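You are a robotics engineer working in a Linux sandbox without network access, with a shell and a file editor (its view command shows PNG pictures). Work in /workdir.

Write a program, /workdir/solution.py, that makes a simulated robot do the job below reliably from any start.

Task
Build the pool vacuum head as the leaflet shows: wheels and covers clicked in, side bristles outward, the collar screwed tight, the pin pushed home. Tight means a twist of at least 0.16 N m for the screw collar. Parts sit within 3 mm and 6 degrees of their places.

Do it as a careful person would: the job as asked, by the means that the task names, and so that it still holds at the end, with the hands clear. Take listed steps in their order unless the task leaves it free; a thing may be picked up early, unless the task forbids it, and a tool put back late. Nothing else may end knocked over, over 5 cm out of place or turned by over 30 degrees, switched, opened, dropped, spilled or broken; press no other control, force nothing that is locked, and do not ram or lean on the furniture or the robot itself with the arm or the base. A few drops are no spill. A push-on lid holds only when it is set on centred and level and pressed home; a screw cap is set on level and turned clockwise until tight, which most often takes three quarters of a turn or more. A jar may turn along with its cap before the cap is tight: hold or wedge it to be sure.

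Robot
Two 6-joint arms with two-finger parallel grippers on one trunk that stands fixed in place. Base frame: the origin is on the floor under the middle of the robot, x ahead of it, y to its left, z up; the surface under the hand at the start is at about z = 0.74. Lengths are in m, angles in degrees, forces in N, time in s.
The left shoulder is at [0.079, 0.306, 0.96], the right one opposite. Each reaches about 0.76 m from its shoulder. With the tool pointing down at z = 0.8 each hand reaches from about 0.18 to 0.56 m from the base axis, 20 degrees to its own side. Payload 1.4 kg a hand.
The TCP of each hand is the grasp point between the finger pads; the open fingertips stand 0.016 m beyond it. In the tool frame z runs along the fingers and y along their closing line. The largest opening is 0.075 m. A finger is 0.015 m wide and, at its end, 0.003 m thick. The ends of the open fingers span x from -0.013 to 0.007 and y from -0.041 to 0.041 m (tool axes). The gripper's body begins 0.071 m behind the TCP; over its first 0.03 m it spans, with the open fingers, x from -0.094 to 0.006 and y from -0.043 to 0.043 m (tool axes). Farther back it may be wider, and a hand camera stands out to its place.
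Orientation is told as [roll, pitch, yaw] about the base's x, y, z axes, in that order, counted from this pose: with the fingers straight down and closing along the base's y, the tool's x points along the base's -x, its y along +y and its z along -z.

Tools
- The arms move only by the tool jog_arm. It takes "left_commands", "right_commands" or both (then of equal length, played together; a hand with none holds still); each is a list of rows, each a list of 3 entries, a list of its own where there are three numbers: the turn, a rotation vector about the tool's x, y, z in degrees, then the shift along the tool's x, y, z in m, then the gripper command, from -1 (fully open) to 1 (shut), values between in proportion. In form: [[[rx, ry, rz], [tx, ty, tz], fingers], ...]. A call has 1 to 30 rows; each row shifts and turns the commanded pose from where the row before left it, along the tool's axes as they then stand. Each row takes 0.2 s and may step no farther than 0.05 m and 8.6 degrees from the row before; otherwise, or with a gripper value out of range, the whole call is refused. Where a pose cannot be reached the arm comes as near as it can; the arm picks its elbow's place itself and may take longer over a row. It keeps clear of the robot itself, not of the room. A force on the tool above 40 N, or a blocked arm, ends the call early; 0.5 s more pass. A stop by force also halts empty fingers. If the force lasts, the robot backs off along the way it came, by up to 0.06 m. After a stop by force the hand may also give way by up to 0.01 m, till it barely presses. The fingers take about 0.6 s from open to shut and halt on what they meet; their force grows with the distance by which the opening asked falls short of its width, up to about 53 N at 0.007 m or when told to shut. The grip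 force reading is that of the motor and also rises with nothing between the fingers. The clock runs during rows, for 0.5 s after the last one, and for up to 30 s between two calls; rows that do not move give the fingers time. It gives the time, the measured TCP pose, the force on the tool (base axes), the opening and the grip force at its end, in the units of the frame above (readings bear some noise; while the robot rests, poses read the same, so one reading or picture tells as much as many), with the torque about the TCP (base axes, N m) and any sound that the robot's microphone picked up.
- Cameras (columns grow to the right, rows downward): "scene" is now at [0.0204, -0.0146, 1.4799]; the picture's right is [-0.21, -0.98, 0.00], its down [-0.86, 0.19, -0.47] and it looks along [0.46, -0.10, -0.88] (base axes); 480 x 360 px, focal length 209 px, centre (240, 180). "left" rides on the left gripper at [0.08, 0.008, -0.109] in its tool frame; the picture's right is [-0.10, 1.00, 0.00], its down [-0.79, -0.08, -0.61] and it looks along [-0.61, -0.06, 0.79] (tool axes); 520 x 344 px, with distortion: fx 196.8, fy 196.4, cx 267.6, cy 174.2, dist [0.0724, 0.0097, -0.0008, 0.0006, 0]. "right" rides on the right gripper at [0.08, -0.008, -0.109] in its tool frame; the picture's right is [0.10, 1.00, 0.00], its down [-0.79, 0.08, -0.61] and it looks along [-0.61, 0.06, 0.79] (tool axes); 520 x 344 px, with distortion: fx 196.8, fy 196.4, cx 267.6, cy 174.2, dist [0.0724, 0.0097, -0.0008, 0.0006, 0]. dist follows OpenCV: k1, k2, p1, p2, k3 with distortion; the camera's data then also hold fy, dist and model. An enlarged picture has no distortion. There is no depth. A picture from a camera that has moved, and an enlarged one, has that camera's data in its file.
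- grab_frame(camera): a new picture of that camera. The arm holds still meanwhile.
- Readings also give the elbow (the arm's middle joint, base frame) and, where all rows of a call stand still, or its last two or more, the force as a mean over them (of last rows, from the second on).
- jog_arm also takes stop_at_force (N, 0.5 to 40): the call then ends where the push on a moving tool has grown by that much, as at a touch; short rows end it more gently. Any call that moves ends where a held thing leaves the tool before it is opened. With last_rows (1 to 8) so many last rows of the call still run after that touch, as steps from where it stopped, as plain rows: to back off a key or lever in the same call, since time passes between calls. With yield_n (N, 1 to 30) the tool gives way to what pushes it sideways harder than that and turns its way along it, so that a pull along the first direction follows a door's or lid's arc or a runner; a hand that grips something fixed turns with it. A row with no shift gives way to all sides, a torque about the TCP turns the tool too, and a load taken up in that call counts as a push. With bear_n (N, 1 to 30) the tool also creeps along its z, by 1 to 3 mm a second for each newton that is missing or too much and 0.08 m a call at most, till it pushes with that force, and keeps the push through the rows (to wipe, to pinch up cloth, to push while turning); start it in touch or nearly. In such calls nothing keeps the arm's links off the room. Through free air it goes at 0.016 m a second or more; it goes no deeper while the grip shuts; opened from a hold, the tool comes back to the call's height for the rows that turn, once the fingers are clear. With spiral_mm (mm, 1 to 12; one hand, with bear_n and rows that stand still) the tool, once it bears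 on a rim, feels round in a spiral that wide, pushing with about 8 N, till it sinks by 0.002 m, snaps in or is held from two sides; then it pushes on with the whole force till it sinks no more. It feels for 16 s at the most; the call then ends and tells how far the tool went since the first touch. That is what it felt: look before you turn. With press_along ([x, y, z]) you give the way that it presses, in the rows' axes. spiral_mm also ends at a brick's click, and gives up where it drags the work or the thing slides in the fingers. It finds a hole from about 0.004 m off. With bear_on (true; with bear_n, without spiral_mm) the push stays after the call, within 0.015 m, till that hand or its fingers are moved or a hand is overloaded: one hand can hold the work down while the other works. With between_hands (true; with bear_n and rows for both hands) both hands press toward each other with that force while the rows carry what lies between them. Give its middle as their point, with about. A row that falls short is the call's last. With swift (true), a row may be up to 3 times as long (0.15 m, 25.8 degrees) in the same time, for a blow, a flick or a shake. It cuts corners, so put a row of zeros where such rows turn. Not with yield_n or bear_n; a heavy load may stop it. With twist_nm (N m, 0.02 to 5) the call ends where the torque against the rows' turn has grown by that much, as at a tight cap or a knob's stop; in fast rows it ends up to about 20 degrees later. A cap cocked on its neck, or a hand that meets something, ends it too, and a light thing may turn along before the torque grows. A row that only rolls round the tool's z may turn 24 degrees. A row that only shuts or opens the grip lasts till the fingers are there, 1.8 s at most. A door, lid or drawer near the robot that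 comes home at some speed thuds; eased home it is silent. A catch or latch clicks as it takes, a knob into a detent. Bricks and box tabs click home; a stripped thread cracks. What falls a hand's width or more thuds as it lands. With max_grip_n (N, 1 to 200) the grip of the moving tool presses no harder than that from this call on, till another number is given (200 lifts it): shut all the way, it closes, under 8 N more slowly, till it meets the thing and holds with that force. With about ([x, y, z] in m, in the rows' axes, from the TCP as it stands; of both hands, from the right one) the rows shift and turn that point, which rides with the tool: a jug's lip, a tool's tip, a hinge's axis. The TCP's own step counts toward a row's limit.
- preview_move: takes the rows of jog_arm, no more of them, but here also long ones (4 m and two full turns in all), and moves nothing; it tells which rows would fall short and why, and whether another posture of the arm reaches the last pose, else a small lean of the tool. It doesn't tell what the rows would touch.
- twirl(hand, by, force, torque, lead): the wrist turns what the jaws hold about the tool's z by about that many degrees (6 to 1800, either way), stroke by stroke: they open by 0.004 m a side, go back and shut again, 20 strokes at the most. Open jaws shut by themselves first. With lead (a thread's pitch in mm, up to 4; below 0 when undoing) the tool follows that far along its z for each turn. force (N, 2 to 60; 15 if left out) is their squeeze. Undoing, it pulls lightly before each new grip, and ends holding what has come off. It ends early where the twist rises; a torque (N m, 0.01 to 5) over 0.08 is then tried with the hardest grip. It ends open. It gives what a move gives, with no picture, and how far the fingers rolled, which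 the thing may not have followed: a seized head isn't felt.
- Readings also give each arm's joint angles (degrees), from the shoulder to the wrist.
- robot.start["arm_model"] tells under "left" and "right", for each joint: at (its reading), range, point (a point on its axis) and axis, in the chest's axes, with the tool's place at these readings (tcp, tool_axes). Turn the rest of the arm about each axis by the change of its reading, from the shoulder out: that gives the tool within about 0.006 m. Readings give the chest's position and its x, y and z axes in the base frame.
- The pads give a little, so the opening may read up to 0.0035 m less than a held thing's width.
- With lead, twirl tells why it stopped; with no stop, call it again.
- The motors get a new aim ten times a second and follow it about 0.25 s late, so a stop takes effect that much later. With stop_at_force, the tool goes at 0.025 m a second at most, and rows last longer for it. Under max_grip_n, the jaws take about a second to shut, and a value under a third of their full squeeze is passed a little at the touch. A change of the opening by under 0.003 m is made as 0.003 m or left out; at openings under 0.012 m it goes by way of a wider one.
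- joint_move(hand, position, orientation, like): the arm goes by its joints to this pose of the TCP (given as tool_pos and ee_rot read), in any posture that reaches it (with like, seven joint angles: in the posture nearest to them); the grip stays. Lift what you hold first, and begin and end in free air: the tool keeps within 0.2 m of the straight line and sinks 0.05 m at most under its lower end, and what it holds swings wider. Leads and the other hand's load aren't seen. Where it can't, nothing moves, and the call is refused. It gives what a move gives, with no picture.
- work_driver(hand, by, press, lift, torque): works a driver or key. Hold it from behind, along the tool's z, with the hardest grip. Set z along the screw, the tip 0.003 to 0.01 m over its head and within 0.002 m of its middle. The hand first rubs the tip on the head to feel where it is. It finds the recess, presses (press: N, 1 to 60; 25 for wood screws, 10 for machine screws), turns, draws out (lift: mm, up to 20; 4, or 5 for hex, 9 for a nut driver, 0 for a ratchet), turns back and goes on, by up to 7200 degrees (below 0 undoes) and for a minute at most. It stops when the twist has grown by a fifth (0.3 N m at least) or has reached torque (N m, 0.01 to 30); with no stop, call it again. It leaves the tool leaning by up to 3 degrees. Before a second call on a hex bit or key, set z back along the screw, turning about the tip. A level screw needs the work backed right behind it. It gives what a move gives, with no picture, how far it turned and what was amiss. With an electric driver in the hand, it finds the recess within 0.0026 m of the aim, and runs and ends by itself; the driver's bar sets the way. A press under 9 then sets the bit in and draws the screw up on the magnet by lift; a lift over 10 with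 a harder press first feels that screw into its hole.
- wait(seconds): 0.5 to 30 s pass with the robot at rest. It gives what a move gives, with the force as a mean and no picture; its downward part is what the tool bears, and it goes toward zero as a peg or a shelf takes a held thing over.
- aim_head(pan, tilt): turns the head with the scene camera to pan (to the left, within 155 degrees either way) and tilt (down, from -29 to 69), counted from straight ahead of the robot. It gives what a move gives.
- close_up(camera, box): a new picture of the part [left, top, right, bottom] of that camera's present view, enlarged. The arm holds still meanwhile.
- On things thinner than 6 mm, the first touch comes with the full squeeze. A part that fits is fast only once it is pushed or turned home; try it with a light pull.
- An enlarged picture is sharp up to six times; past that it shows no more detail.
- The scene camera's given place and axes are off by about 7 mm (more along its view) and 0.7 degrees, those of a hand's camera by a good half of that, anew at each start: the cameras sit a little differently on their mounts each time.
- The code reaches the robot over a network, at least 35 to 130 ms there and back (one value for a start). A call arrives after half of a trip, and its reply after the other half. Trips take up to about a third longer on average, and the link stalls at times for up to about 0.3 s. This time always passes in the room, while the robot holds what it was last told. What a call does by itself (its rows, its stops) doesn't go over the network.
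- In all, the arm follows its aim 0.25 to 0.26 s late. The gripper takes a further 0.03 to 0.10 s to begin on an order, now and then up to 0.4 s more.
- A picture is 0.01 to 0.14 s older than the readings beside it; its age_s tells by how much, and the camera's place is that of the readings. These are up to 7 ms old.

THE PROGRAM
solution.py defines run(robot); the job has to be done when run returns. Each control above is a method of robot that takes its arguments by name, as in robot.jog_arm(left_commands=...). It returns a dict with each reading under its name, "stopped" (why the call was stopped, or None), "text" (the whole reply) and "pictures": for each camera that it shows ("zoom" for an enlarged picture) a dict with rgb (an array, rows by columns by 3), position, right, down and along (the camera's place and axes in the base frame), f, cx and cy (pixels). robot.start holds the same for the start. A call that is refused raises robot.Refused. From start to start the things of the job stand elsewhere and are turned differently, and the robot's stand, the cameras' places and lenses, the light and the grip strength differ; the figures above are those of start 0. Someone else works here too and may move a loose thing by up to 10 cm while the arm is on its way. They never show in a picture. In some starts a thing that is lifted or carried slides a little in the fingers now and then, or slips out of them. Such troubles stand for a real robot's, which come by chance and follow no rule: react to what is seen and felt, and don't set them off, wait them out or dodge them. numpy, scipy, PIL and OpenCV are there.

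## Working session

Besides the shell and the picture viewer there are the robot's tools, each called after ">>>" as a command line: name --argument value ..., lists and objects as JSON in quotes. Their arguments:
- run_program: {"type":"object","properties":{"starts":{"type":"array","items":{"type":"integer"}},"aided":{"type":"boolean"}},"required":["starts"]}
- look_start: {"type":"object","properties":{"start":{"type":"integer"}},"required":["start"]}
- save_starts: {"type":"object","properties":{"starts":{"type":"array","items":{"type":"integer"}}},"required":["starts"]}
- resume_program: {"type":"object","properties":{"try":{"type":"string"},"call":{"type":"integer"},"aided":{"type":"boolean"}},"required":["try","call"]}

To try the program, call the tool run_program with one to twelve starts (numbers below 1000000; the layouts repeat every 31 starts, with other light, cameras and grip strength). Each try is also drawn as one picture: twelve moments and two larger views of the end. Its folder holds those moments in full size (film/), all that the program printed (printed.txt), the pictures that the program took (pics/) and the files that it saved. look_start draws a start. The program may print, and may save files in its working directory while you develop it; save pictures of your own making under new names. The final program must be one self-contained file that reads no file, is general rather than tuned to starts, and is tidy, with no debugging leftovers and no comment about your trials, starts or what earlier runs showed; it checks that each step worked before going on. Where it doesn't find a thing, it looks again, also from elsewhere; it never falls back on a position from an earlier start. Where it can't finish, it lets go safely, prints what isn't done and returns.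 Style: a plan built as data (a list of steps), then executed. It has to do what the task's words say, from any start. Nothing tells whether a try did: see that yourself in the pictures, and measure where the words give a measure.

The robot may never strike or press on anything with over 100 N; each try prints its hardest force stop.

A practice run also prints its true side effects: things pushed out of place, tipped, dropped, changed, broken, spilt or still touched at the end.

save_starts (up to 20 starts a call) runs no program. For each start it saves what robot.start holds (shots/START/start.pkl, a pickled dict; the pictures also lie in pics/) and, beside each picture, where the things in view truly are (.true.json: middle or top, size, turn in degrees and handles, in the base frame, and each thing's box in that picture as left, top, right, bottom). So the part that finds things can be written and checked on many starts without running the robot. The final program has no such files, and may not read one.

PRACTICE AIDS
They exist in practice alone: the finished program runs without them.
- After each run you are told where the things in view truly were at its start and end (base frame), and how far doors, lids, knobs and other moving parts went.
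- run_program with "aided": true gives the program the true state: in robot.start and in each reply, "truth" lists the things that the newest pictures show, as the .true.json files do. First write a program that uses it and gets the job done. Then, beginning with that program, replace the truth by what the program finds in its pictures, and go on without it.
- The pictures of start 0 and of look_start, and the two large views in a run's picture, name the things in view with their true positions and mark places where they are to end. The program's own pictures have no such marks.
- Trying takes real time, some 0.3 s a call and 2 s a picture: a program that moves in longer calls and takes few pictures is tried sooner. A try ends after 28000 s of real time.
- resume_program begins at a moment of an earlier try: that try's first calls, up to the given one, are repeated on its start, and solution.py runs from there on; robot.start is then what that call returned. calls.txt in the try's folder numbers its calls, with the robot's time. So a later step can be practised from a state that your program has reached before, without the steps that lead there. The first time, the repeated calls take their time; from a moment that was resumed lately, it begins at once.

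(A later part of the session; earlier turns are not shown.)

```bash
cd /workdir; cat src/c_vision.py
```

```text
# ---------------------------------------------------------------- pictures

def ramp(v, lo, hi):
    return np.clip((v - lo) / (hi - lo), 0, 1)


def given_pose(shot):
    axes = np.array([shot['right'], shot['down'], shot['along']]).T
    return pose(shot['position'], Rotation.from_matrix(axes).as_matrix())


class Picture:
    """A picture without distortion, taken from pose T, of things about `distance` away."""

    def __init__(self, shot, T, distance):
        self.rgb, self.f, self.T, self.distance = shot['rgb'], shot['f'], T, distance
        self.centre = np.array([shot['cx'], shot['cy']]) - 0.5
        self.size = np.array(self.rgb.shape[1::-1])
        self.image = cv2.GaussianBlur(np.sqrt(self.rgb.astype(np.float32) + 4) * 16, (0, 0), 0.7)
        self.maps = {}

    def pixels(self, C):
        return C[..., :2] / np.maximum(C[..., 2:], 1e-3) * self.f + self.centre

    def project(self, P):
        return self.pixels(apply(inv(self.T), P))

    def rays(self, u):
        return np.concatenate([(u - self.centre) / self.f, np.ones_like(u[..., :1])], -1) @ self.T[:3, :3].T

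    def on_plane(self, u, point, normal=UP):
        rays = self.rays(u)
        return self.T[:3, 3] + rays * (np.dot(point - self.T[:3, 3], normal) / (rays @ normal))[..., None]

    def ground(self, z):
        """For every pixel, the point at that height which it shows; far away where it looks over it."""
        rays = self.rays(np.dstack(np.meshgrid(*(np.arange(n, dtype=float) for n in self.size))))
        return self.T[:3, 3] + rays * ((z - self.T[2, 3]) / np.minimum(rays[..., 2:], -0.01))

    def scale(self, point):
        """Pixels to the metre at that point."""
        return self.f / max(0.08, self.T[:3, 2] @ (point - self.T[:3, 3]))

    def grain(self):
        """Two maps that tell the direction of edges: cosine and sine of twice its angle, faded where there is none."""
        if 'grain' not in self.maps:
            soft = cv2.GaussianBlur(self.image, (0, 0), 0.9)
            gx, gy = cv2.Sobel(soft, -1, 1, 0) / 8, cv2.Sobel(soft, -1, 0, 1) / 8
            xx, yy, xy = (gx * gx).sum(2), (gy * gy).sum(2), (gx * gy).sum(2)
            self.maps['grain'] = (xx - yy) / (xx + yy + 30), 2 * xy / (xx + yy + 30)
        return self.maps['grain']

    def tone(self, name):
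        """How well each pixel has the named colour (0 to 1), taking the table around it as a neutral grey."""
        if name not in self.maps:
            if 'relative' not in self.maps:
                small = cv2.resize(self.rgb, None, fx=0.125, fy=0.125, interpolation=cv2.INTER_AREA)
                plain = (np.ptp(small, axis=2) < 0.22 * small.max(2)) & (small.max(2) > 70)
                small[~plain] = np.median(small[plain], 0) if plain.any() else 150
                ground = cv2.medianBlur(small, min(99, int(0.008 * self.f / self.distance) * 2 + 1))
                ground = cv2.resize(cv2.blur(ground.astype(np.float32), (3, 3)), tuple(self.size))
                r, g, b = cv2.split(np.log((self.image / 16) ** 2 + 6) - np.log(ground + 10))
                self.maps['relative'] = g, r - g, g - b
            self.maps[name] = TONES[name](*self.maps['relative']).astype(np.float32)
        return self.maps[name]

    def cover(self, shape, T):
        """The pixels that the shape's solids cover."""
        mask = np.zeros(self.rgb.shape[:2], np.uint8)
        for corners in shape.corners:
            u = np.clip(self.project(apply(T, corners)), -4000, 4000)
            cv2.fillConvexPoly(mask, cv2.convexHull(np.round(u * 16).astype(np.int32)), 1, shift=4)
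        return mask


def neutral(red, yellow):
    return ramp(np.hypot(red, yellow), 0.35, 0.2)


TONES = {
    'blue': lambda light, red, yellow: ramp(-red - yellow, 0.35, 0.7),
    'yellow': lambda light, red, yellow: ramp(yellow - red, 0.3, 0.55) * ramp(red, 0.6, 0.45),
    'orange': lambda light, red, yellow: ramp(red, 0.38, 0.55) * ramp(yellow - 0.5 * red, -0.1, 0.1),
    'red': lambda light, red, yellow: ramp(red, 0.5, 0.8) * ramp(yellow - 0.5 * red, 0.1, -0.1),
    'card': lambda light, red, yellow: ramp(red + yellow, 0.3, 0.5) * ramp(red, 0.6, 0.45) * ramp(yellow, 1.0, 0.8),
    'white': lambda light, red, yellow: ramp(light, 0.03, 0.25) * neutral(red, yellow),
    'grey': lambda light, red, yellow: ramp(-red - yellow, 0.025, 0.065) * neutral(red, yellow) * ramp(light, -1.4, -1),
    'dark': lambda light, red, yellow: ramp(-light - 2 * yellow, 0.3, 0.7) * ramp(red, 0.5, 0.3),
}


def visible(shape, T, pic, others=(), gap=5):
    """Edge points of the shape at T that the picture shows, gap pixels apart: points, pixels and normals there."""
    eye, M = apply(inv(T), pic.T[:3, 3]), inv(pic.T) @ T
    P, tangent = shape.samples(eye, gap / pic.scale(T[:3, 3]))
    C = apply(M, P)
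    u = pic.pixels(C)
    i = np.flatnonzero((C[:, 2] > 0.02) & (u > 3).all(1) & (u < pic.size - 4).all(1))
    for other, at in others:
        i = i[~other.hides(apply(inv(at) @ T, P[i]), apply(inv(at), pic.T[:3, 3]), 0.6 * MM)]
    i = i[~shape.hides(P[i], eye)]
    t = (pic.pixels(C[i] + 1e-4 * tangent[i] @ M[:3, :3].T) - u[i]) * C[i, 2:] / (1e-4 * pic.f)
    length = np.linalg.norm(t, axis=1)
    keep = length > 0.2
    return P[i[keep]], u[i[keep]], t[keep, ::-1] * [-1, 1] / length[keep, None]


def read(image, u):
    return image[tuple(np.clip(np.round(u).astype(int), 0, np.array(image.shape[1::-1]) - 1).T[::-1])]


def window_sum(image, u, weights, reach):
    """For every shift within reach, the weighted sum of the image at the shifted pixels u."""
    if not len(u):
        return np.zeros((2 * reach + 1, 2 * reach + 1), np.float32)
    u = np.round(u).astype(int)
    lo, hi = u.min(0), u.max(0) + 1
    kernel = np.zeros((hi - lo)[::-1], np.float32)
    np.add.at(kernel, tuple((u - lo).T[::-1]), weights)
    patch = cv2.warpAffine(image, np.float32([[1, 0, reach - lo[0]], [0, 1, reach - lo[1]]]),
                           tuple(hi - lo + 2 * reach), flags=cv2.INTER_NEAREST)
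    return cv2.matchTemplate(patch, kernel, cv2.TM_CCORR)


def likeness(shape, tone, T, pic, others=(), reach=0):
    """For every shift within reach: how well the shape's edges, and the colour step at its outline, suit the picture."""
    _, u, n = visible(shape, T, pic, others, 3)
    if len(u) < 8:
        return np.zeros((2, 2 * reach + 1, 2 * reach + 1))
    cos, sin = pic.grain()
    edges = (window_sum(cos, u, n[:, 0] ** 2 - n[:, 1] ** 2, reach) + window_sum(sin, u, 2 * n[:, 0] * n[:, 1], reach))
    mask = pic.cover(shape, T)
    inward = read(mask, u + 2 * n).astype(np.float32) - read(mask, u - 2 * n)
    colour = window_sum(pic.tone(tone), np.r_[u + 2 * n, u - 2 * n], np.r_[inward, -inward], reach)
    return np.array([edges / len(u), colour / max(8, abs(inward).sum())])


def search(shape, tone, guesses, pic, others, reach, normal=UP):
    """Slides each guessed pose by up to reach (m) in the plane of that normal; gives (score, pose), best first."""
    found = []
    for T in guesses:
        pixels = int(np.ceil(reach * pic.scale(T[:3, 3])))
        fall = np.linspace(-1, 1, 2 * pixels + 1) ** 2
        score = likeness(shape, tone, T, pic, others, pixels).sum(0) - 0.04 * (fall + fall[:, None])
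        shift = np.array(np.unravel_index(score.argmax(), score.shape)[::-1]) - pixels
        seen = visible(shape, T, pic, (), 12)[0]
        middle = apply(T, seen.mean(0)) if len(seen) else T[:3, 3]
        found.append((score.max(), shifted(T, pic.on_plane(pic.project(middle) + shift, middle, normal) - middle)))
    return sorted(found, key=lambda f: -f[0])


def edge_marks(image, u, n, reach):
    """The strongest steps of colour along the normals n: their offsets in pixels and their strengths."""
    along = np.arange(-reach - 2, reach + 3, dtype=np.float32)
    steps = []
    for side in (-1.5, 0, 1.5):
        xy = ((u + side * n[:, ::-1] * [1, -1])[:, None] + along[:, None] * n[:, None]).astype(np.float32)
        v = cv2.remap(image, xy, None, cv2.INTER_LINEAR, borderMode=cv2.BORDER_REPLICATE).reshape(*xy.shape[:2], -1)
        steps.append((v[:, 2:] - v[:, :-2]) / 2)
    m = np.linalg.norm(sum(steps) / 3, axis=2) - 0.5 * np.linalg.norm(steps[0] - steps[2], axis=2)
    a, b, c = m[:, :-2], m[:, 1:-1], m[:, 2:]
    peak = np.where((b > a) & (b >= c) & (b > 1.6), b, 0)
    place = along[2:-2] + np.clip(0.5 * (a - c) / np.minimum(a - 2 * b + c, -1e-6), -0.5, 0.5)
    best = np.argsort(-peak * np.exp(-0.5 * (along[2:-2] / reach) ** 2), axis=1)[:, :4]
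    return np.take_along_axis(place, best, 1), np.take_along_axis(peak, best, 1)


def choose_marks(residual, strength, sigma):
    """For each edge point the mark that suits it best: its residual and its weight."""
    weight = strength / (strength + 5) * np.exp(-0.5 * (residual / sigma) ** 2)
    best = weight.argmax(1)[:, None]
    return np.take_along_axis(residual, best, 1)[:, 0], np.take_along_axis(weight, best, 1)[:, 0]


def slopes(pic, T, P, n):
    """The pixels of the shape's points P, and how a shift and a turn of the shape move them along their normals."""
    arms = P @ T[:3, :3].T
    C = apply(inv(pic.T), arms + T[:3, 3])
    g = np.c_[n, -(n * C[:, :2]).sum(1) / C[:, 2]] * (pic.f / C[:, 2:]) @ pic.T[:3, :3].T
    return pic.pixels(C), np.c_[g, np.cross(arms, g)]


def belief(shift, turn, R=np.eye(3)):
    """The information matrix of a pose that is known to so many mm and degrees along and about the axes R."""
    A = np.kron(np.eye(2), R)
    return A @ np.diag(np.r_[np.ones(3) * shift * MM, np.ones(3) * turn * DEG] ** -2) @ A.T


class Outline:
    """The edges of a shape that some pictures show from about the pose T."""

    def __init__(self, shape, T, pics, others=(), tone=None, gap=5):
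        self.views = []
        for pic in pics:
            P, _, n = visible(shape, T, pic, others, gap)
            if len(P):
                self.views.append((pic, pic.tone(tone) * 80 if tone else pic.image, P, n))

    def fit(self, T, info, reaches, prior=None):
        """Moves the shape till its edges lie on those of the pictures, which are sought within the reaches (mm)
        in turn. Gives the pose and how well it fits (0 to 1)."""
        prior, quality = T if prior is None else prior, 0.0
        for reach in reaches if self.views else ():
            marks = []
            for pic, image, P, n in self.views:
                u, pixels = pic.project(apply(T, P)), max(2, round(reach * MM * pic.scale(apply(T, P.mean(0)))))
                marks.append((pic, P, u, n, pixels, *edge_marks(image, u, n, pixels)))
            for share in np.geomspace(0.6, 0.25, 5):
                H, b, weights = info.copy(), info @ offset(T, prior), []
                for pic, P, u, n, pixels, place, strength in marks:
                    now, J = slopes(pic, T, P, n)
                    sigma = max(0.7, share * pixels)
                    residual, weight = choose_marks(place - ((now - u) * n).sum(1)[:, None], strength, sigma)
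                    k = weight / (2 * sigma) ** 2
                    H += (J.T * k) @ J
                    b += J.T @ (k * residual)
                    weights.append(weight)
                T = moved(T, np.linalg.solve(H, b))
            quality = np.concatenate(weights).sum() / max(30, sum(map(len, weights)))
        return T, float(quality)


def fit(shape, T, pics, info, others=(), reaches=(3, 1.2, 0.5), prior=None, tone=None):
    """Fits the shape to the pictures, or to a tone in them; what it shows of itself is found anew halfway."""
    prior, half = T if prior is None else prior, (len(reaches) + 1) // 2
    for part in filter(None, (reaches[:half], reaches[half:])):
        T, quality = Outline(shape, T, pics, others, tone).fit(T, info, part, prior)
    return T, quality


def blobs(pic, kind, free, count):
    """The pixels in the free part of the picture at which patches of the kind's tone stand out most."""
    size = (0.05 if kind is DECK else 0.008) * pic.f / pic.distance
    tone = pic.tone(kind.tone) + (0.7 * pic.tone('dark') if kind.tone == 'white' else 0)
    tone = cv2.medianBlur(tone, 5)
    if kind is not DECK:
        tone = cv2.morphologyEx(tone, cv2.MORPH_TOPHAT, np.ones((int(9 * size),) * 2))
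    tone = cv2.GaussianBlur(tone * free, (0, 0), size)
    rows, columns = np.nonzero((tone > 0.1) & (tone == cv2.dilate(tone, np.ones((int(size * 2) * 2 + 1,) * 2))))
    peaks = []
    for u in np.c_[columns, rows][np.argsort(-tone[rows, columns])].astype(float):
        if len(peaks) < count and all(norm(u - other) > 2.5 * size for other in peaks):
            peaks.append(u)
    return peaks


def rating(kind, T, quality, pic, others):
    """How plainly the picture shows the thing at T: by the fit, the edges, the outline's colour and the inside's."""
    edges, outline = likeness(kind.shape, kind.tone, T, pic, others).ravel()
    inside = pic.cover(kind.shape, T)
    return float(quality + edges + 0.5 * outline + 0.5 * cv2.mean(pic.tone(kind.tone), inside)[0])


def match(kind, guesses, pic, others, reach, tries=3):
    """The best poses of a thing that lies within reach of one of the guesses: (rating, pose), best first."""
    found = []
    for _, T in search(kind.shape, kind.tone, guesses, pic, others, reach)[:tries]:
        T, quality = fit(kind.shape, T, [pic], belief((6, 6, 2), (1, 1, 10)), others, (5, 3, 2))
        found.append((rating(kind, T, quality, pic, others), T))
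    return sorted(found, key=lambda f: -f[0])


def share_seen(shape, T, pic, others):
    """The share of the shape's edges that neither other things nor the picture's border cut off."""
    eye = apply(inv(T), pic.T[:3, 3])
    points = shape.samples(eye, 4 / pic.scale(T[:3, 3]))[0]
    return len(visible(shape, T, pic, others, 4)[0]) / max(1, (~shape.hides(points, eye)).sum())


def mosaic(robot):
    """The scene camera's view of the table, enlarged piece by piece and matched in brightness."""
    robot.aim_head(pan=0, tilt=60)
    whole = robot.grab_frame(camera='scene')['pictures']['scene']['rgb'].astype(np.float32)
    height, width = whole.shape[0] // 4, whole.shape[1] // 4
    shots, tiles = [], []
    for top, left in grid(np.arange(2) * height + whole.shape[0] * 5 // 18, np.arange(4) * width).tolist():
        shots.append(robot.close_up(camera='scene', box=[left, top, left + width, top + height])['pictures']['zoom'])
        small = cv2.resize(shots[-1]['rgb'], (width, height), interpolation=cv2.INTER_AREA)
        gain = np.median((whole[top:top + height, left:left + width] + 5) / (small + 5.0), (0, 1))
        tiles.append(np.clip(shots[-1]['rgb'] * gain, 0, 255).astype(np.uint8))
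    shot = dict(shots[0], rgb=np.vstack([np.hstack(tiles[:4]), np.hstack(tiles[4:])]))
    return Picture(shot, given_pose(shot), (shot['position'][2] - TABLE) * 1.15)
```

```bash
cd /workdir; cat src/d_arm.py src/e_bench.py
```

```text
# ---------------------------------------------------------------- the arms

JOINTS = [0, 1, 3, 4, 5, 6]
STIFFNESS = np.array([80.0, 80, 80, 10, 10, 10])
MIDDLE = np.array([30, 35, 80, 60, 90, 0]) * DEG
PARKED = np.array([-105, 0, 105, 70, 90, 0]) * DEG
WIDEST = 75 * MM


class Trouble(Exception):
    """Something did not go as it should; the step may be tried again."""


class Halted(Trouble):
    """The robot ended a move early."""


class Chain:
    """An arm's joints: a turntable, three hinges in one plane and a wrist whose two axes cross."""

    def __init__(self, model, chest):
        q = np.radians(model['at'])[JOINTS]
        points, axes = np.array(model['point'])[JOINTS] + chest, np.array(model['axis'])[JOINTS]
        self.limits = np.radians(model['range'])[JOINTS].T
        self.mirror = -np.sign(axes[0, 2])
        self.root = np.array([*points[0, :2], points[1, 2]])
        wrist = points[4] + axes[4] * (axes[4] @ (points[5] - points[4]))
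        links = np.diff([self.root, *points[1:4], wrist], axis=0) @ rz(-self.mirror * q[0])[:, ::2]
        self.stub, self.lengths = links[0, 0], np.hypot(*links[1:].T)
        self.bend = np.arctan2(*links[2]) - q[1] - q[2]
        self.tcp = np.array(model['tool_axes']) @ (np.array(model['tcp']) + chest - wrist)

    def spans(self, q, longer=0):
        """The three links as vectors in the arm's plane."""
        a = np.cumsum(q[1:4]) + [0, self.bend, 0]
        return np.array([np.sin(a), 0 * a, np.cos(a)]).T * (self.lengths + longer)[:, None]

    def levers(self, q):
        """How far out from each hinge the hand's weight hangs."""
        out = self.spans(q)[:, 0] * [1, 1, 1.7]
        return np.r_[0, np.cumsum(out[::-1])[::-1], 0, 0]

    def frames(self, q, longer=0):
        A = rz(-self.mirror * q[0])
        points = self.root + np.cumsum([[self.stub, 0, 0], *self.spans(q, longer)], axis=0) @ A.T
        B = A @ ry(q[1:4].sum() - np.pi)
        return points, A, B, B @ rx(self.mirror * (q[4] - np.pi / 2))

    def fk(self, q, longer=0):
        points, _, _, C = self.frames(q, longer)
        R = C @ rz(self.mirror * q[5]) @ DOWN
        return pose(points[3] + R @ self.tcp, R)

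    def jacobian(self, q, at=np.zeros(3)):
        """How the joints shift a point of the tool's frame, and turn the tool."""
        points, A, B, C = self.frames(q)
        axes = np.array([-self.mirror * UP, A[:, 1], A[:, 1], A[:, 1], self.mirror * B[:, 0], self.mirror * C[:, 2]])
        return np.hstack([np.cross(axes, apply(self.fk(q), at) - [self.root, *points, points[3]]), axes]).T

    def ik(self, T):
        """Joint angles for one pose or many; the elbow's is negative where the pose is out of reach."""
        x, y, z = np.moveaxis(T[..., :3, 3] - T[..., :3, :3] @ self.tcp - self.root, -1, 0)
        heading, M = np.arctan2(y, x), np.moveaxis(T[..., :3, :3] @ DOWN, (-1, -2), (1, 0))
        out, across = np.cos(heading) * M[0] + np.sin(heading) * M[1], np.cos(heading) * M[1] - np.sin(heading) * M[0]
        pitch = np.arctan2(out[2], M[2, 2]) + np.pi
        a, b, c = self.lengths
        r, z = np.hypot(x, y) - self.stub - c * np.sin(pitch), z - c * np.cos(pitch)
        cos = (r * r + z * z - a * a - b * b) / (2 * a * b)
        elbow = np.arccos(np.clip(cos, -1, 1))
        shoulder = np.arctan2(r, z) - np.arctan2(b * np.sin(elbow), a + b * np.cos(elbow))
        return np.stack([-self.mirror * heading, shoulder, elbow - np.maximum(cos - 1, 0) - self.bend,
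                         pitch - shoulder - elbow + self.bend,
                         np.pi / 2 - self.mirror * np.arcsin(np.clip(across[2], -1, 1)),
                         self.mirror * np.arctan2(across[0], across[1])], -1)

    def bounds(self):
        low, high = self.limits[0] + 2 * DEG, self.limits[1] - 2 * DEG
        low[2], low[4], high[4] = max(low[2], 15 * DEG - self.bend), max(low[4], 25 * DEG), min(high[4], 155 * DEG)
        return low, high

    def leeway(self, q):
        """How far the tightest joint is from its end."""
        low, high = self.bounds()
        return np.minimum(q - low, high - q).min(-1)


class Calibration:
    """Where the tool truly is for given joint readings, learnt from views of the deck."""
    SPREAD = np.repeat([3 * DEG, 0.02, 0.08 * DEG, 0.04, 4 * MM, 10 * MM, 1.5 * DEG, 4 * MM, 1.5 * DEG],
                       [6, 6, 6, 6, 3, 3, 3, 3, 3])
    BACKLASH = np.array([-0.18, -0.05, -0.03, -0.08, -0.1, -0.06]) * DEG

    def __init__(self, chain):
        self.chain, self.views = chain, []
        self.use(np.zeros(len(self.SPREAD)))

    def use(self, values):
        self.values, e = values, values * self.SPREAD
        self.zero, self.scale, self.play, self.sag = e[:24].reshape(4, 6)
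        self.longer = e[24:27]
        self.base = pose(self.chain.root + e[27:30], rot(e[30:33])) @ pose(-self.chain.root)
        self.tool = pose(e[33:36], rot(e[36:39]))

    def pose(self, q, strain=0):
        q = q + self.zero + self.scale * (q - MIDDLE) + (self.play + self.BACKLASH) * strain \
            + self.sag * self.chain.levers(q)
        return self.base @ self.chain.fk(q, self.longer) @ self.tool

    def rough_joints(self, T):
        q = self.chain.ik(inv(self.base) @ T @ inv(self.tool))
        return q - self.zero - self.scale * (q - MIDDLE) - self.sag * self.chain.levers(MIDDLE)

    def joints(self, T, strain=0):
        """The readings at which the tool is at T, or as near as the arm gets."""
        wanted = self.rough_joints(T)
        q = np.clip(wanted, *self.chain.bounds())
        for _ in range(4):
            q = np.clip(q + wanted - self.rough_joints(self.pose(q, strain)), *self.chain.bounds())
        return q

    def learn(self, q, strain, T):
        def misfit(values):
            self.use(values)
            misses = [offset(self.pose(q, strain), T) for q, strain, T in self.views]
            return np.r_[(misses / np.repeat([0.6 * MM, 0.17 * DEG], 3)).ravel(), values]
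        self.views.append((q, strain, T))
        self.use(least_squares(misfit, self.values, loss='soft_l1', f_scale=2.5, max_nfev=12, ftol=1e-3).x)


class Friction:
    """How far each joint's command must lead for it to come to rest at a place, learnt from every move."""

    def __init__(self):
        self.terms = np.array([[0] * 6, [0.45, 1.9, 0.9, 1.3, 1.1, 1.0], [0] * 6, [0, 3, 1.5, 0, 0, 0]]).T * DEG
        self.spread = np.tile(np.diag(np.array([0.6, 0.4, 1.5, 1.5]) * DEG) ** 2, (6, 1, 1))

    @staticmethod
    def features(way, levers):
        out = levers - [0, 0.4, 0.25, 0, 0, 0]
        return np.array([np.ones(6), way, out, way * out]).T

    def lead(self, way, levers):
        return (self.terms * self.features(way, levers)).sum(1)

    def learn(self, way, levers, lead):
        self.spread += np.diag(np.array([0.03, 0.02, 0.02, 0.02]) * DEG) ** 2
        for j, x in enumerate(self.features(way, levers)):
            if way[j]:
                gain = self.spread[j] @ x / (x @ self.spread[j] @ x + (0.1 * DEG) ** 2)
                self.terms[j] += gain * np.clip(lead[j] - self.terms[j] @ x, -1.5 * DEG, 1.5 * DEG)
                self.spread[j] -= np.outer(gain, x @ self.spread[j])


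class Arm:
    def __init__(self, robot, side):
        self.robot, self.side = robot, side
        self.chain = Chain(robot.start['arm_model'][side], np.array(robot.start['chest position']))
        self.calibration, self.friction = Calibration(self.chain), Friction()
        self.lens = robot.start['pictures'][side]
        self.sounds, self.fingers, self.load = [], -1.0, 0.0
        self.take(robot.start)
        self.aim, self.strain = self.q, np.zeros(6)     # strain: which way each joint last turned
        self.mount = inv(self.chain.fk(self.q)) @ given_pose(self.lens)

    def take(self, reply):
        position, turn, self.opening = (reply[f'{self.side}_{key}'] for key in ('tool_pos', 'ee_rot', 'gripper_width'))
        self.q = self.chain.ik(pose(position, Rotation.from_euler('xyz', turn, degrees=True).as_matrix() @ DOWN))
        self.reply = reply
        self.sounds += [reply['heard']] if reply.get('heard') else []
        dev_reply(self, reply)  # DEV

    @property
    def T(self):
        return self.calibration.pose(self.q, self.strain)

    def picture(self, around=None, zoom=2.2):
        """The camera's whole view, or the part around a point, enlarged."""
        camera, size = self.T @ self.mount, np.array(self.lens['rgb'].shape[1::-1])
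        box, distance = [2, 0, size[0] - 2, size[1]], (camera[2, 3] - TABLE) / max(0.6, -camera[2, 2])
        if around is not None:
            point = apply(inv(camera), around)
            u = point[:2] / max(0.05, point[2])
            u = u * (1 + self.lens['dist'][0] * (u @ u)) * self.lens['f'] + [self.lens['cx'], self.lens['cy']]
            corner = np.clip(u - size / zoom / 2, 0, size - size / zoom)
            box = np.r_[corner, corner + size / zoom]
        shot = self.robot.close_up(camera=self.side, box=[int(v) for v in box])['pictures']['zoom']
        return Picture(shot, camera, distance)

    def send(self, aims, **options):
        """Commands these joint angles, one a row."""
        rows, A = [], self.chain.fk(self.aim)
        for self.aim in np.clip(aims, self.chain.limits[0] + 0.005, self.chain.limits[1] - 0.005):
            B = self.chain.fk(self.aim)
            turn, shift = rotvec(A[:3, :3].T @ B[:3, :3]), (B - A)[:3, 3] @ A[:3, :3]
            n = int(max(norm(turn) / (8.4 * DEG), norm(shift) / 0.049)) + 1
            rows += [[list(turn / n / DEG), list(shift @ rot(turn * i / n) / n), self.fingers] for i in range(n)]
            A = B
        for i in range(0, len(rows), 30):
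            self.take(self.robot.jog_arm(**{f'{self.side}_commands': rows[i:i + 30]}, **options))
            reason = self.reply['stopped'] or next((key for key in self.reply if 'out of reach' in key), None)
            if reason:
                self.aim = self.q
                raise Halted(reason)

    def sag(self, q):
        return self.chain.jacobian(q)[2] * self.load / STIFFNESS

    def lead(self, way, q):
        return self.friction.lead(way, self.chain.levers(q)) + self.sag(q)

    def follow(self, path, pace=4 * DEG, moving=None, learn=True):
        """Goes through these joint angles, comes to rest at the last and slackens, so that no joint creeps on.
        Joints that hardly move are left alone."""
        path = np.vstack([self.q, path])
        along = np.r_[0, np.cumsum(abs(np.diff(path, axis=0)).max(1) + 1e-9)]
        left = np.cumsum(np.r_[0, np.minimum(pace, np.array([0.5, 1.2, 2.3]) * DEG), [pace] * int(along[-1] / pace)])
        stops = np.r_[0, along[-1] - left[left < along[-1]][::-1]]
        Q = np.array([np.interp(stops, along, joint) for joint in path.T]).T
        way, ways = np.zeros(6), []
        for i in range(len(Q) - 1):
            ahead = Q[min(i + 3, len(Q) - 1)] - Q[i]
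            way = np.where(abs(ahead) > 0.15 * DEG, np.sign(ahead), np.where(way, way, np.sign(Q[-1] - Q[i])))
            ways.append(way)
        moving = np.ptp(Q, axis=0) > 0.3 * DEG if moving is None else moving
        aims = [Q[0] + self.lead(0.8 * ways[0], Q[0])] + [q + self.lead(way, q) for q, way in zip(Q[1:], ways)]
        slack = np.where(moving, Q[-1], self.q) + self.lead(np.zeros(6), Q[-1])
        self.send([*np.where(moving, aims + aims[-1:] * 2, self.aim), slack])
        self.strain = np.where(moving, way, self.strain)
        way = way * (moving & (way * (self.q - Q[max(0, len(Q) - 5)]) > 0.7 * DEG) & learn)
        dev_move(self, path, way, aims[-1])  # DEV
        self.friction.learn(way, self.chain.levers(self.q), aims[-1] - self.q - self.sag(self.q))

    def line(self, T, pace=3 * DEG, learn=True):
        """Moves the tool straight to T."""
        start = self.T
        step = offset(start, T)
        n = int(max(norm(step[:3]) / 0.015, norm(step[3:]) / (5 * DEG))) + 1
        way = np.sign(self.calibration.joints(T, self.strain) - self.q)
        still = abs(self.calibration.joints(T, self.strain) - self.q) < 0.3 * DEG
        strain = np.where(still, self.strain, way)
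        path = [self.calibration.joints(moved(start, step * i / n), strain) for i in range(1, n + 1)]
        self.follow(np.where(still, self.q, path), pace, ~still, learn)

    def corrections(self, T, at, joints, axis=UP):
        """The turns of these joints that bring a point of the tool, and its turn about the axis, to those of T."""
        now, J = self.T, self.chain.jacobian(self.q, at)
        J = np.vstack([J[:3], axis @ J[3:] * 0.04])
        miss = np.r_[apply(T, at) - apply(now, at), axis @ offset(now, T)[3:] * 0.04]
        turns = np.zeros(6)
        turns[joints] = np.linalg.lstsq(J[:len(joints), joints], miss[:len(joints)], rcond=1e-3)[0]
        return turns, abs(turns) * np.linalg.norm(J[:len(joints)], axis=0)

    def nudge(self, turns, moving):
        """Turns joints by small angles. They jump when they start from rest, so each takes a run-up."""
        goal, way = self.q + turns, np.sign(turns)
        way[1] = 1
        short = moving & (way * turns < 0.9 * DEG)
        if short.any():
            self.follow(self.q + short * (turns - way * 1.3 * DEG), moving=short)
        self.follow(np.where(moving, goal, self.q), moving=moving)

    def press(self, force, at, beyond=np.zeros(3), rows=6):
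        """Pushes with that force (base axes) at a point of the tool, having gone on by `beyond`."""
        J = self.chain.jacobian(self.q, at)
        goal = self.q + np.linalg.solve(J, np.r_[beyond, 0, 0, 0])
        torque = J[:3].T @ force
        way = np.clip(torque / STIFFNESS / (2 * DEG), -1, 1) * [1, 1, 1, 0, 0, 0]
        self.send([*np.linspace(self.aim, goal + torque / STIFFNESS + self.lead(way, goal), rows + 1)[1:]])

    def relax(self, rows=3):
        self.send(np.linspace(self.aim, self.q + self.lead(np.zeros(6), self.q), rows + 1)[1:])

    def open(self, width):
        self.fingers = float(np.clip(1 - 2 * width / WIDEST, -1, 1))
        self.send([self.aim] * 3)

    def shut(self, squeeze):
        self.fingers = 1.0
        self.send([self.aim] * 5, max_grip_n=squeeze)

    def resume(self):
        """Gives the robot the commanded pose anew, as rows only tell it changes."""
        T = self.chain.fk(self.aim)
        turn = Rotation.from_matrix(T[:3, :3] @ DOWN).as_euler('xyz', degrees=True)
        self.take(self.robot.joint_move(hand=self.side, position=list(T[:3, 3]), orientation=list(turn),
                                        like=list(np.insert(self.aim / DEG, 2, 0))))


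# ---------------------------------------------------------------- what is where

def leaflet_shape():
    """The room that the leaflet takes up behind the deck."""
    s = Shape()
    for i in range(6):
        s.box((255 + 15 * i, 420), (-225, 225), (0, 50 + 50 * i), False)
    return s


def trunk_shape():
    """The room that the robot's own stand and shoulders take up."""
    s = Shape()
    s.box((-150, 170), (-450, 450), (740, 900), False)
    for y in (-300, 0, 300):
        s.drum(70, 900, 1080, at=(60 * bool(y), y))
    return s


LEAFLET = leaflet_shape()
TRUNK = trunk_shape(), pose()


def level(T):
    return turned(T, turn_onto(T[:3, 2], UP))


def apart(A, B):
    return norm((A - B)[:2, 3])


@dataclass(eq=False)
class Thing:
    kind: Kind
    T: np.ndarray


class Bench:
    """The deck, the parts fitted to it (in its frame) and the loose things on the table."""

    def __init__(self, robot):
        self.robot, self.deck, self.middle = robot, None, None
        self.fitted, self.loose, self.mistaken = [], [], []

    def assembly(self):
        return [(DECK.shape, self.deck)] + [(part.kind.shape, self.deck @ part.T) for part in self.fitted]

    def solids(self, without=None, near=None):
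        things = [(t.kind.shape, t.T) for t in self.loose if t is not without]
        return [(s, T) for s, T in self.assembly() + things
                if near is None or apart(T, near) < (0.3 if s in (DECK.shape, TRAY.shape) else 0.15)]

    def obstacles(self, without=None):
        return self.solids(without) + [(LEAFLET, pose(self.middle)), TRUNK]

    def on_table(self, P, inset=0.0):
        x, y = np.moveaxis(P[..., :2] - self.middle[:2], -1, 0)
        return ((x > inset - 0.195) & (x < 0.42 - inset) & (abs(y) < 0.645 - inset)
                & ((x < 0.265 - inset) | (abs(y) > 0.235 + inset)))

    def missing(self, kind):
        return max(1, len(kind.seats)) - sum(t.kind is kind for t in self.loose + self.fitted)

    def overview(self):
        """Finds the deck and the loose things with the scene camera."""
        pic = mosaic(self.robot)
        P = pic.ground(TABLE + PLATE)
        ahead = ((abs(P[..., 0] - 0.42) < 0.32) & (abs(P[..., 1]) < 0.5)).astype(np.float32)
        guesses = [DECK.lying(rz(a * DEG), *pic.on_plane(u, UP * (TABLE + PLATE))[:2])
                   for u in blobs(pic, DECK, ahead, 1) for a in range(-40, 41, 2)]
        if not guesses:
            raise Trouble('the deck is not in sight')
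        others = []
        T = search(DECK_PLATE, 'blue', guesses, pic, others, 0.14)[0][1]
        T = fit(DECK_PLATE, T, [pic], belief((10, 10, 8), (0.2, 0.2, 5)), others, (10, 6, 3), tone='blue')[0]
        T, quality = fit(DECK.shape, T, [pic], belief((10, 10, 8), (0.2, 0.2, 5)), others, (3, 2))
        if quality < 0.2:
            raise Trouble('the deck is not in sight')
        flat = shifted(level(T), UP * (TABLE + PLATE - T[2, 3]))
        pic.T = flat @ inv(T) @ pic.T
        if self.deck is None or apart(flat, self.deck) > 0.02 or angle(flat[:3, :3].T @ self.deck[:3, :3]) > 3 * DEG:
            self.deck = flat
        if self.middle is None:
            self.middle = np.array([*flat[:2, 3], TABLE])
        self.survey(pic, [], 2.0, self.mistaken)

    def survey(self, pic, hand, radius, mistaken=(), around=None):
        """Finds anew all the loose things that the picture shows within that radius."""
        P = pic.ground(TABLE + 0.015)
        around = pose(self.middle) if around is None else around
        free = self.on_table(P) & (np.linalg.norm(P[..., :2] - around[:2, 3], axis=2) < radius)
        self.loose = [t for t in self.loose if apart(t.T, around) > radius - 0.02 or t.kind in (TRAY, STAND) and hand
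                      or share_seen(t.kind.shape, t.T, pic, hand + self.solids(t, t.T)) < 0.7]
        for shape, T in hand + self.assembly():
            free &= cv2.dilate(pic.cover(shape, T), np.ones((5, 5))) == 0
        for kinds in ([FORK], [SWIVEL], [COLLAR], [TRAY], [RING, COVER, PIN], [STAND], [BRUSH, WEIGHT, WHEEL]):
            kinds = [kind for kind in kinds if self.missing(kind) > 0]
            unclaimed = free.copy()
            for thing in self.loose:
                if thing.kind not in (TRAY, STAND) or STAND in kinds:
                    unclaimed &= cv2.dilate(pic.cover(thing.kind.shape, thing.T), np.ones((5, 5))) == 0
            found = [f for kind in kinds for f in self.candidates(kind, pic, hand, unclaimed.astype(np.float32))]
            for score, kind, T in sorted(found, key=lambda f: f[1].plain - f[0]):
                if (self.missing(kind) > 0 and score > kind.plain and not self.taken(kind, T, pic)
                        and not any(k is kind and apart(T, M) < 0.025 for k, M in mistaken)):
                    self.loose.append(Thing(kind, T))
                    dev_fit('survey', kind.name, score, T)  # DEV

    def candidates(self, kind, pic, hand, free):
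        heights = {FORK: (0.02, 0.06, 0.11), SWIVEL: (0.01, 0.055)}.get(kind, [kind.lying(np.eye(3), 0, 0)[2, 3] - TABLE])
        for u in blobs(pic, kind, free, 14 if kind.tone in ('white', 'grey', 'dark') else 3 + self.missing(kind)):
            places = [pic.on_plane(u, UP * (TABLE + h)) for h in heights]
            guesses = [T for p in places for T in kind.guesses(*p[:2], {TRAY: 5, FORK: 30}.get(kind, 15))]
            others = hand + [(t.kind.shape, t.T) for t in self.loose
                             if t.kind in (FORK, SWIVEL) and apart(t.T, guesses[0]) < 0.2]
            score, T = match(kind, guesses, pic, others, 0.13 if kind is TRAY else 0.025)[0]
            if share_seen(kind.shape, T, pic, others) > 0.35:
                yield score, kind, T

    def taken(self, kind, T, pic):
        """Whether another thing already accounts for that place or for that part of the picture."""
        mask = pic.cover(kind.shape, T)
        return any(apart(T, t.T) < 0.024 or (mask & pic.cover(t.kind.shape, t.T)).sum() > 0.6 * mask.sum()
                   for t in self.loose if (t.kind.tone == 'card') == (kind.tone == 'card'))

    def inspect(self, arm, thing, rough):
        """Measures a loose thing with the hand's camera; False if it is not there."""
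        kind, hand = thing.kind, [(hand_shape(arm.opening), arm.T)]
        others, poses = hand + self.solids(thing, thing.T), [thing.T]
        if rough:
            wide = arm.picture()
            poses = [T for _, T in match(kind, kind.guesses(*thing.T[:2, 3], 12), wide, hand, 0.03, 5)]
        close = arm.picture(poses[0][:3, 3], 1.7 if kind is FORK else 2.5)
        found = []
        for T in poses:
            info = belief((5, 5, 3), (4, 4, 8) if kind is WHEEL else (1, 1, 8))
            T, quality = fit(kind.shape, T, [close], info, others, (4, 2, 1, 0.6), prior=kind.settled(T))
            found.append((rating(kind, T, quality, close, others), quality, T))
        score, quality, T = max(found, key=lambda f: f[0])
        dev_fit('inspect', kind.name, (score, quality), T, close, kind.shape, others)  # DEV
        if quality < 0.22 or score < 0.7 * kind.plain:
            return False
        thing.T = kind.like(T, thing.T)
        if rough:
            self.check_neighbours(wide, hand, thing)
        return True

    def check_neighbours(self, pic, hand, thing):
        for other in self.loose:
            if other is not thing and apart(other.T, thing.T) < 0.16:
                others = hand + self.solids(other, other.T)
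                if share_seen(other.kind.shape, other.T, pic, others) > 0.7:
                    score, T = match(other.kind, [other.T], pic, hand, 0.025)[0]
                    if score > other.kind.plain:
                        other.T = T

    def sight_deck(self, pics, hand, reach):
        """The deck's pose, within reach of where it was, in a whole and an enlarged picture; and how well it fits."""
        dev_deck(self, pics, hand, reach)  # DEV
        wide, others, found = pics[0], hand + self.assembly()[1:], []
        rough = reach > 0.01
        for roll in (0, -3, 3, -6, 6, -10, 10) if rough else (0,):
            T = wide.T @ pose(R=rz(roll * DEG)) @ inv(wide.T) @ self.deck
            if rough:
                T = search(DECK_PLATE, 'blue', [T], wide, others, reach)[0][1]
                T = fit(DECK_PLATE, T, [wide], belief(15, 4), others, (14, 9, 5, 3), tone='blue')[0]
            else:
                T = search(DECK.shape, 'blue', [T], wide, others, reach)[0][1]
            found.append(fit(DECK.shape, T, [wide], belief(4, 1), others, (3, 2)))
            if found[-1][1] > 0.45:
                break
        T = max(found, key=lambda f: f[1])[0]
        T, quality = fit(DECK.shape, T, pics, belief(3, 1), others, (2, 1.2, 0.7))
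        dev_fit('deck', 'deck', quality, T, pics[-1], DECK.shape, others)  # DEV
        return T, quality
```

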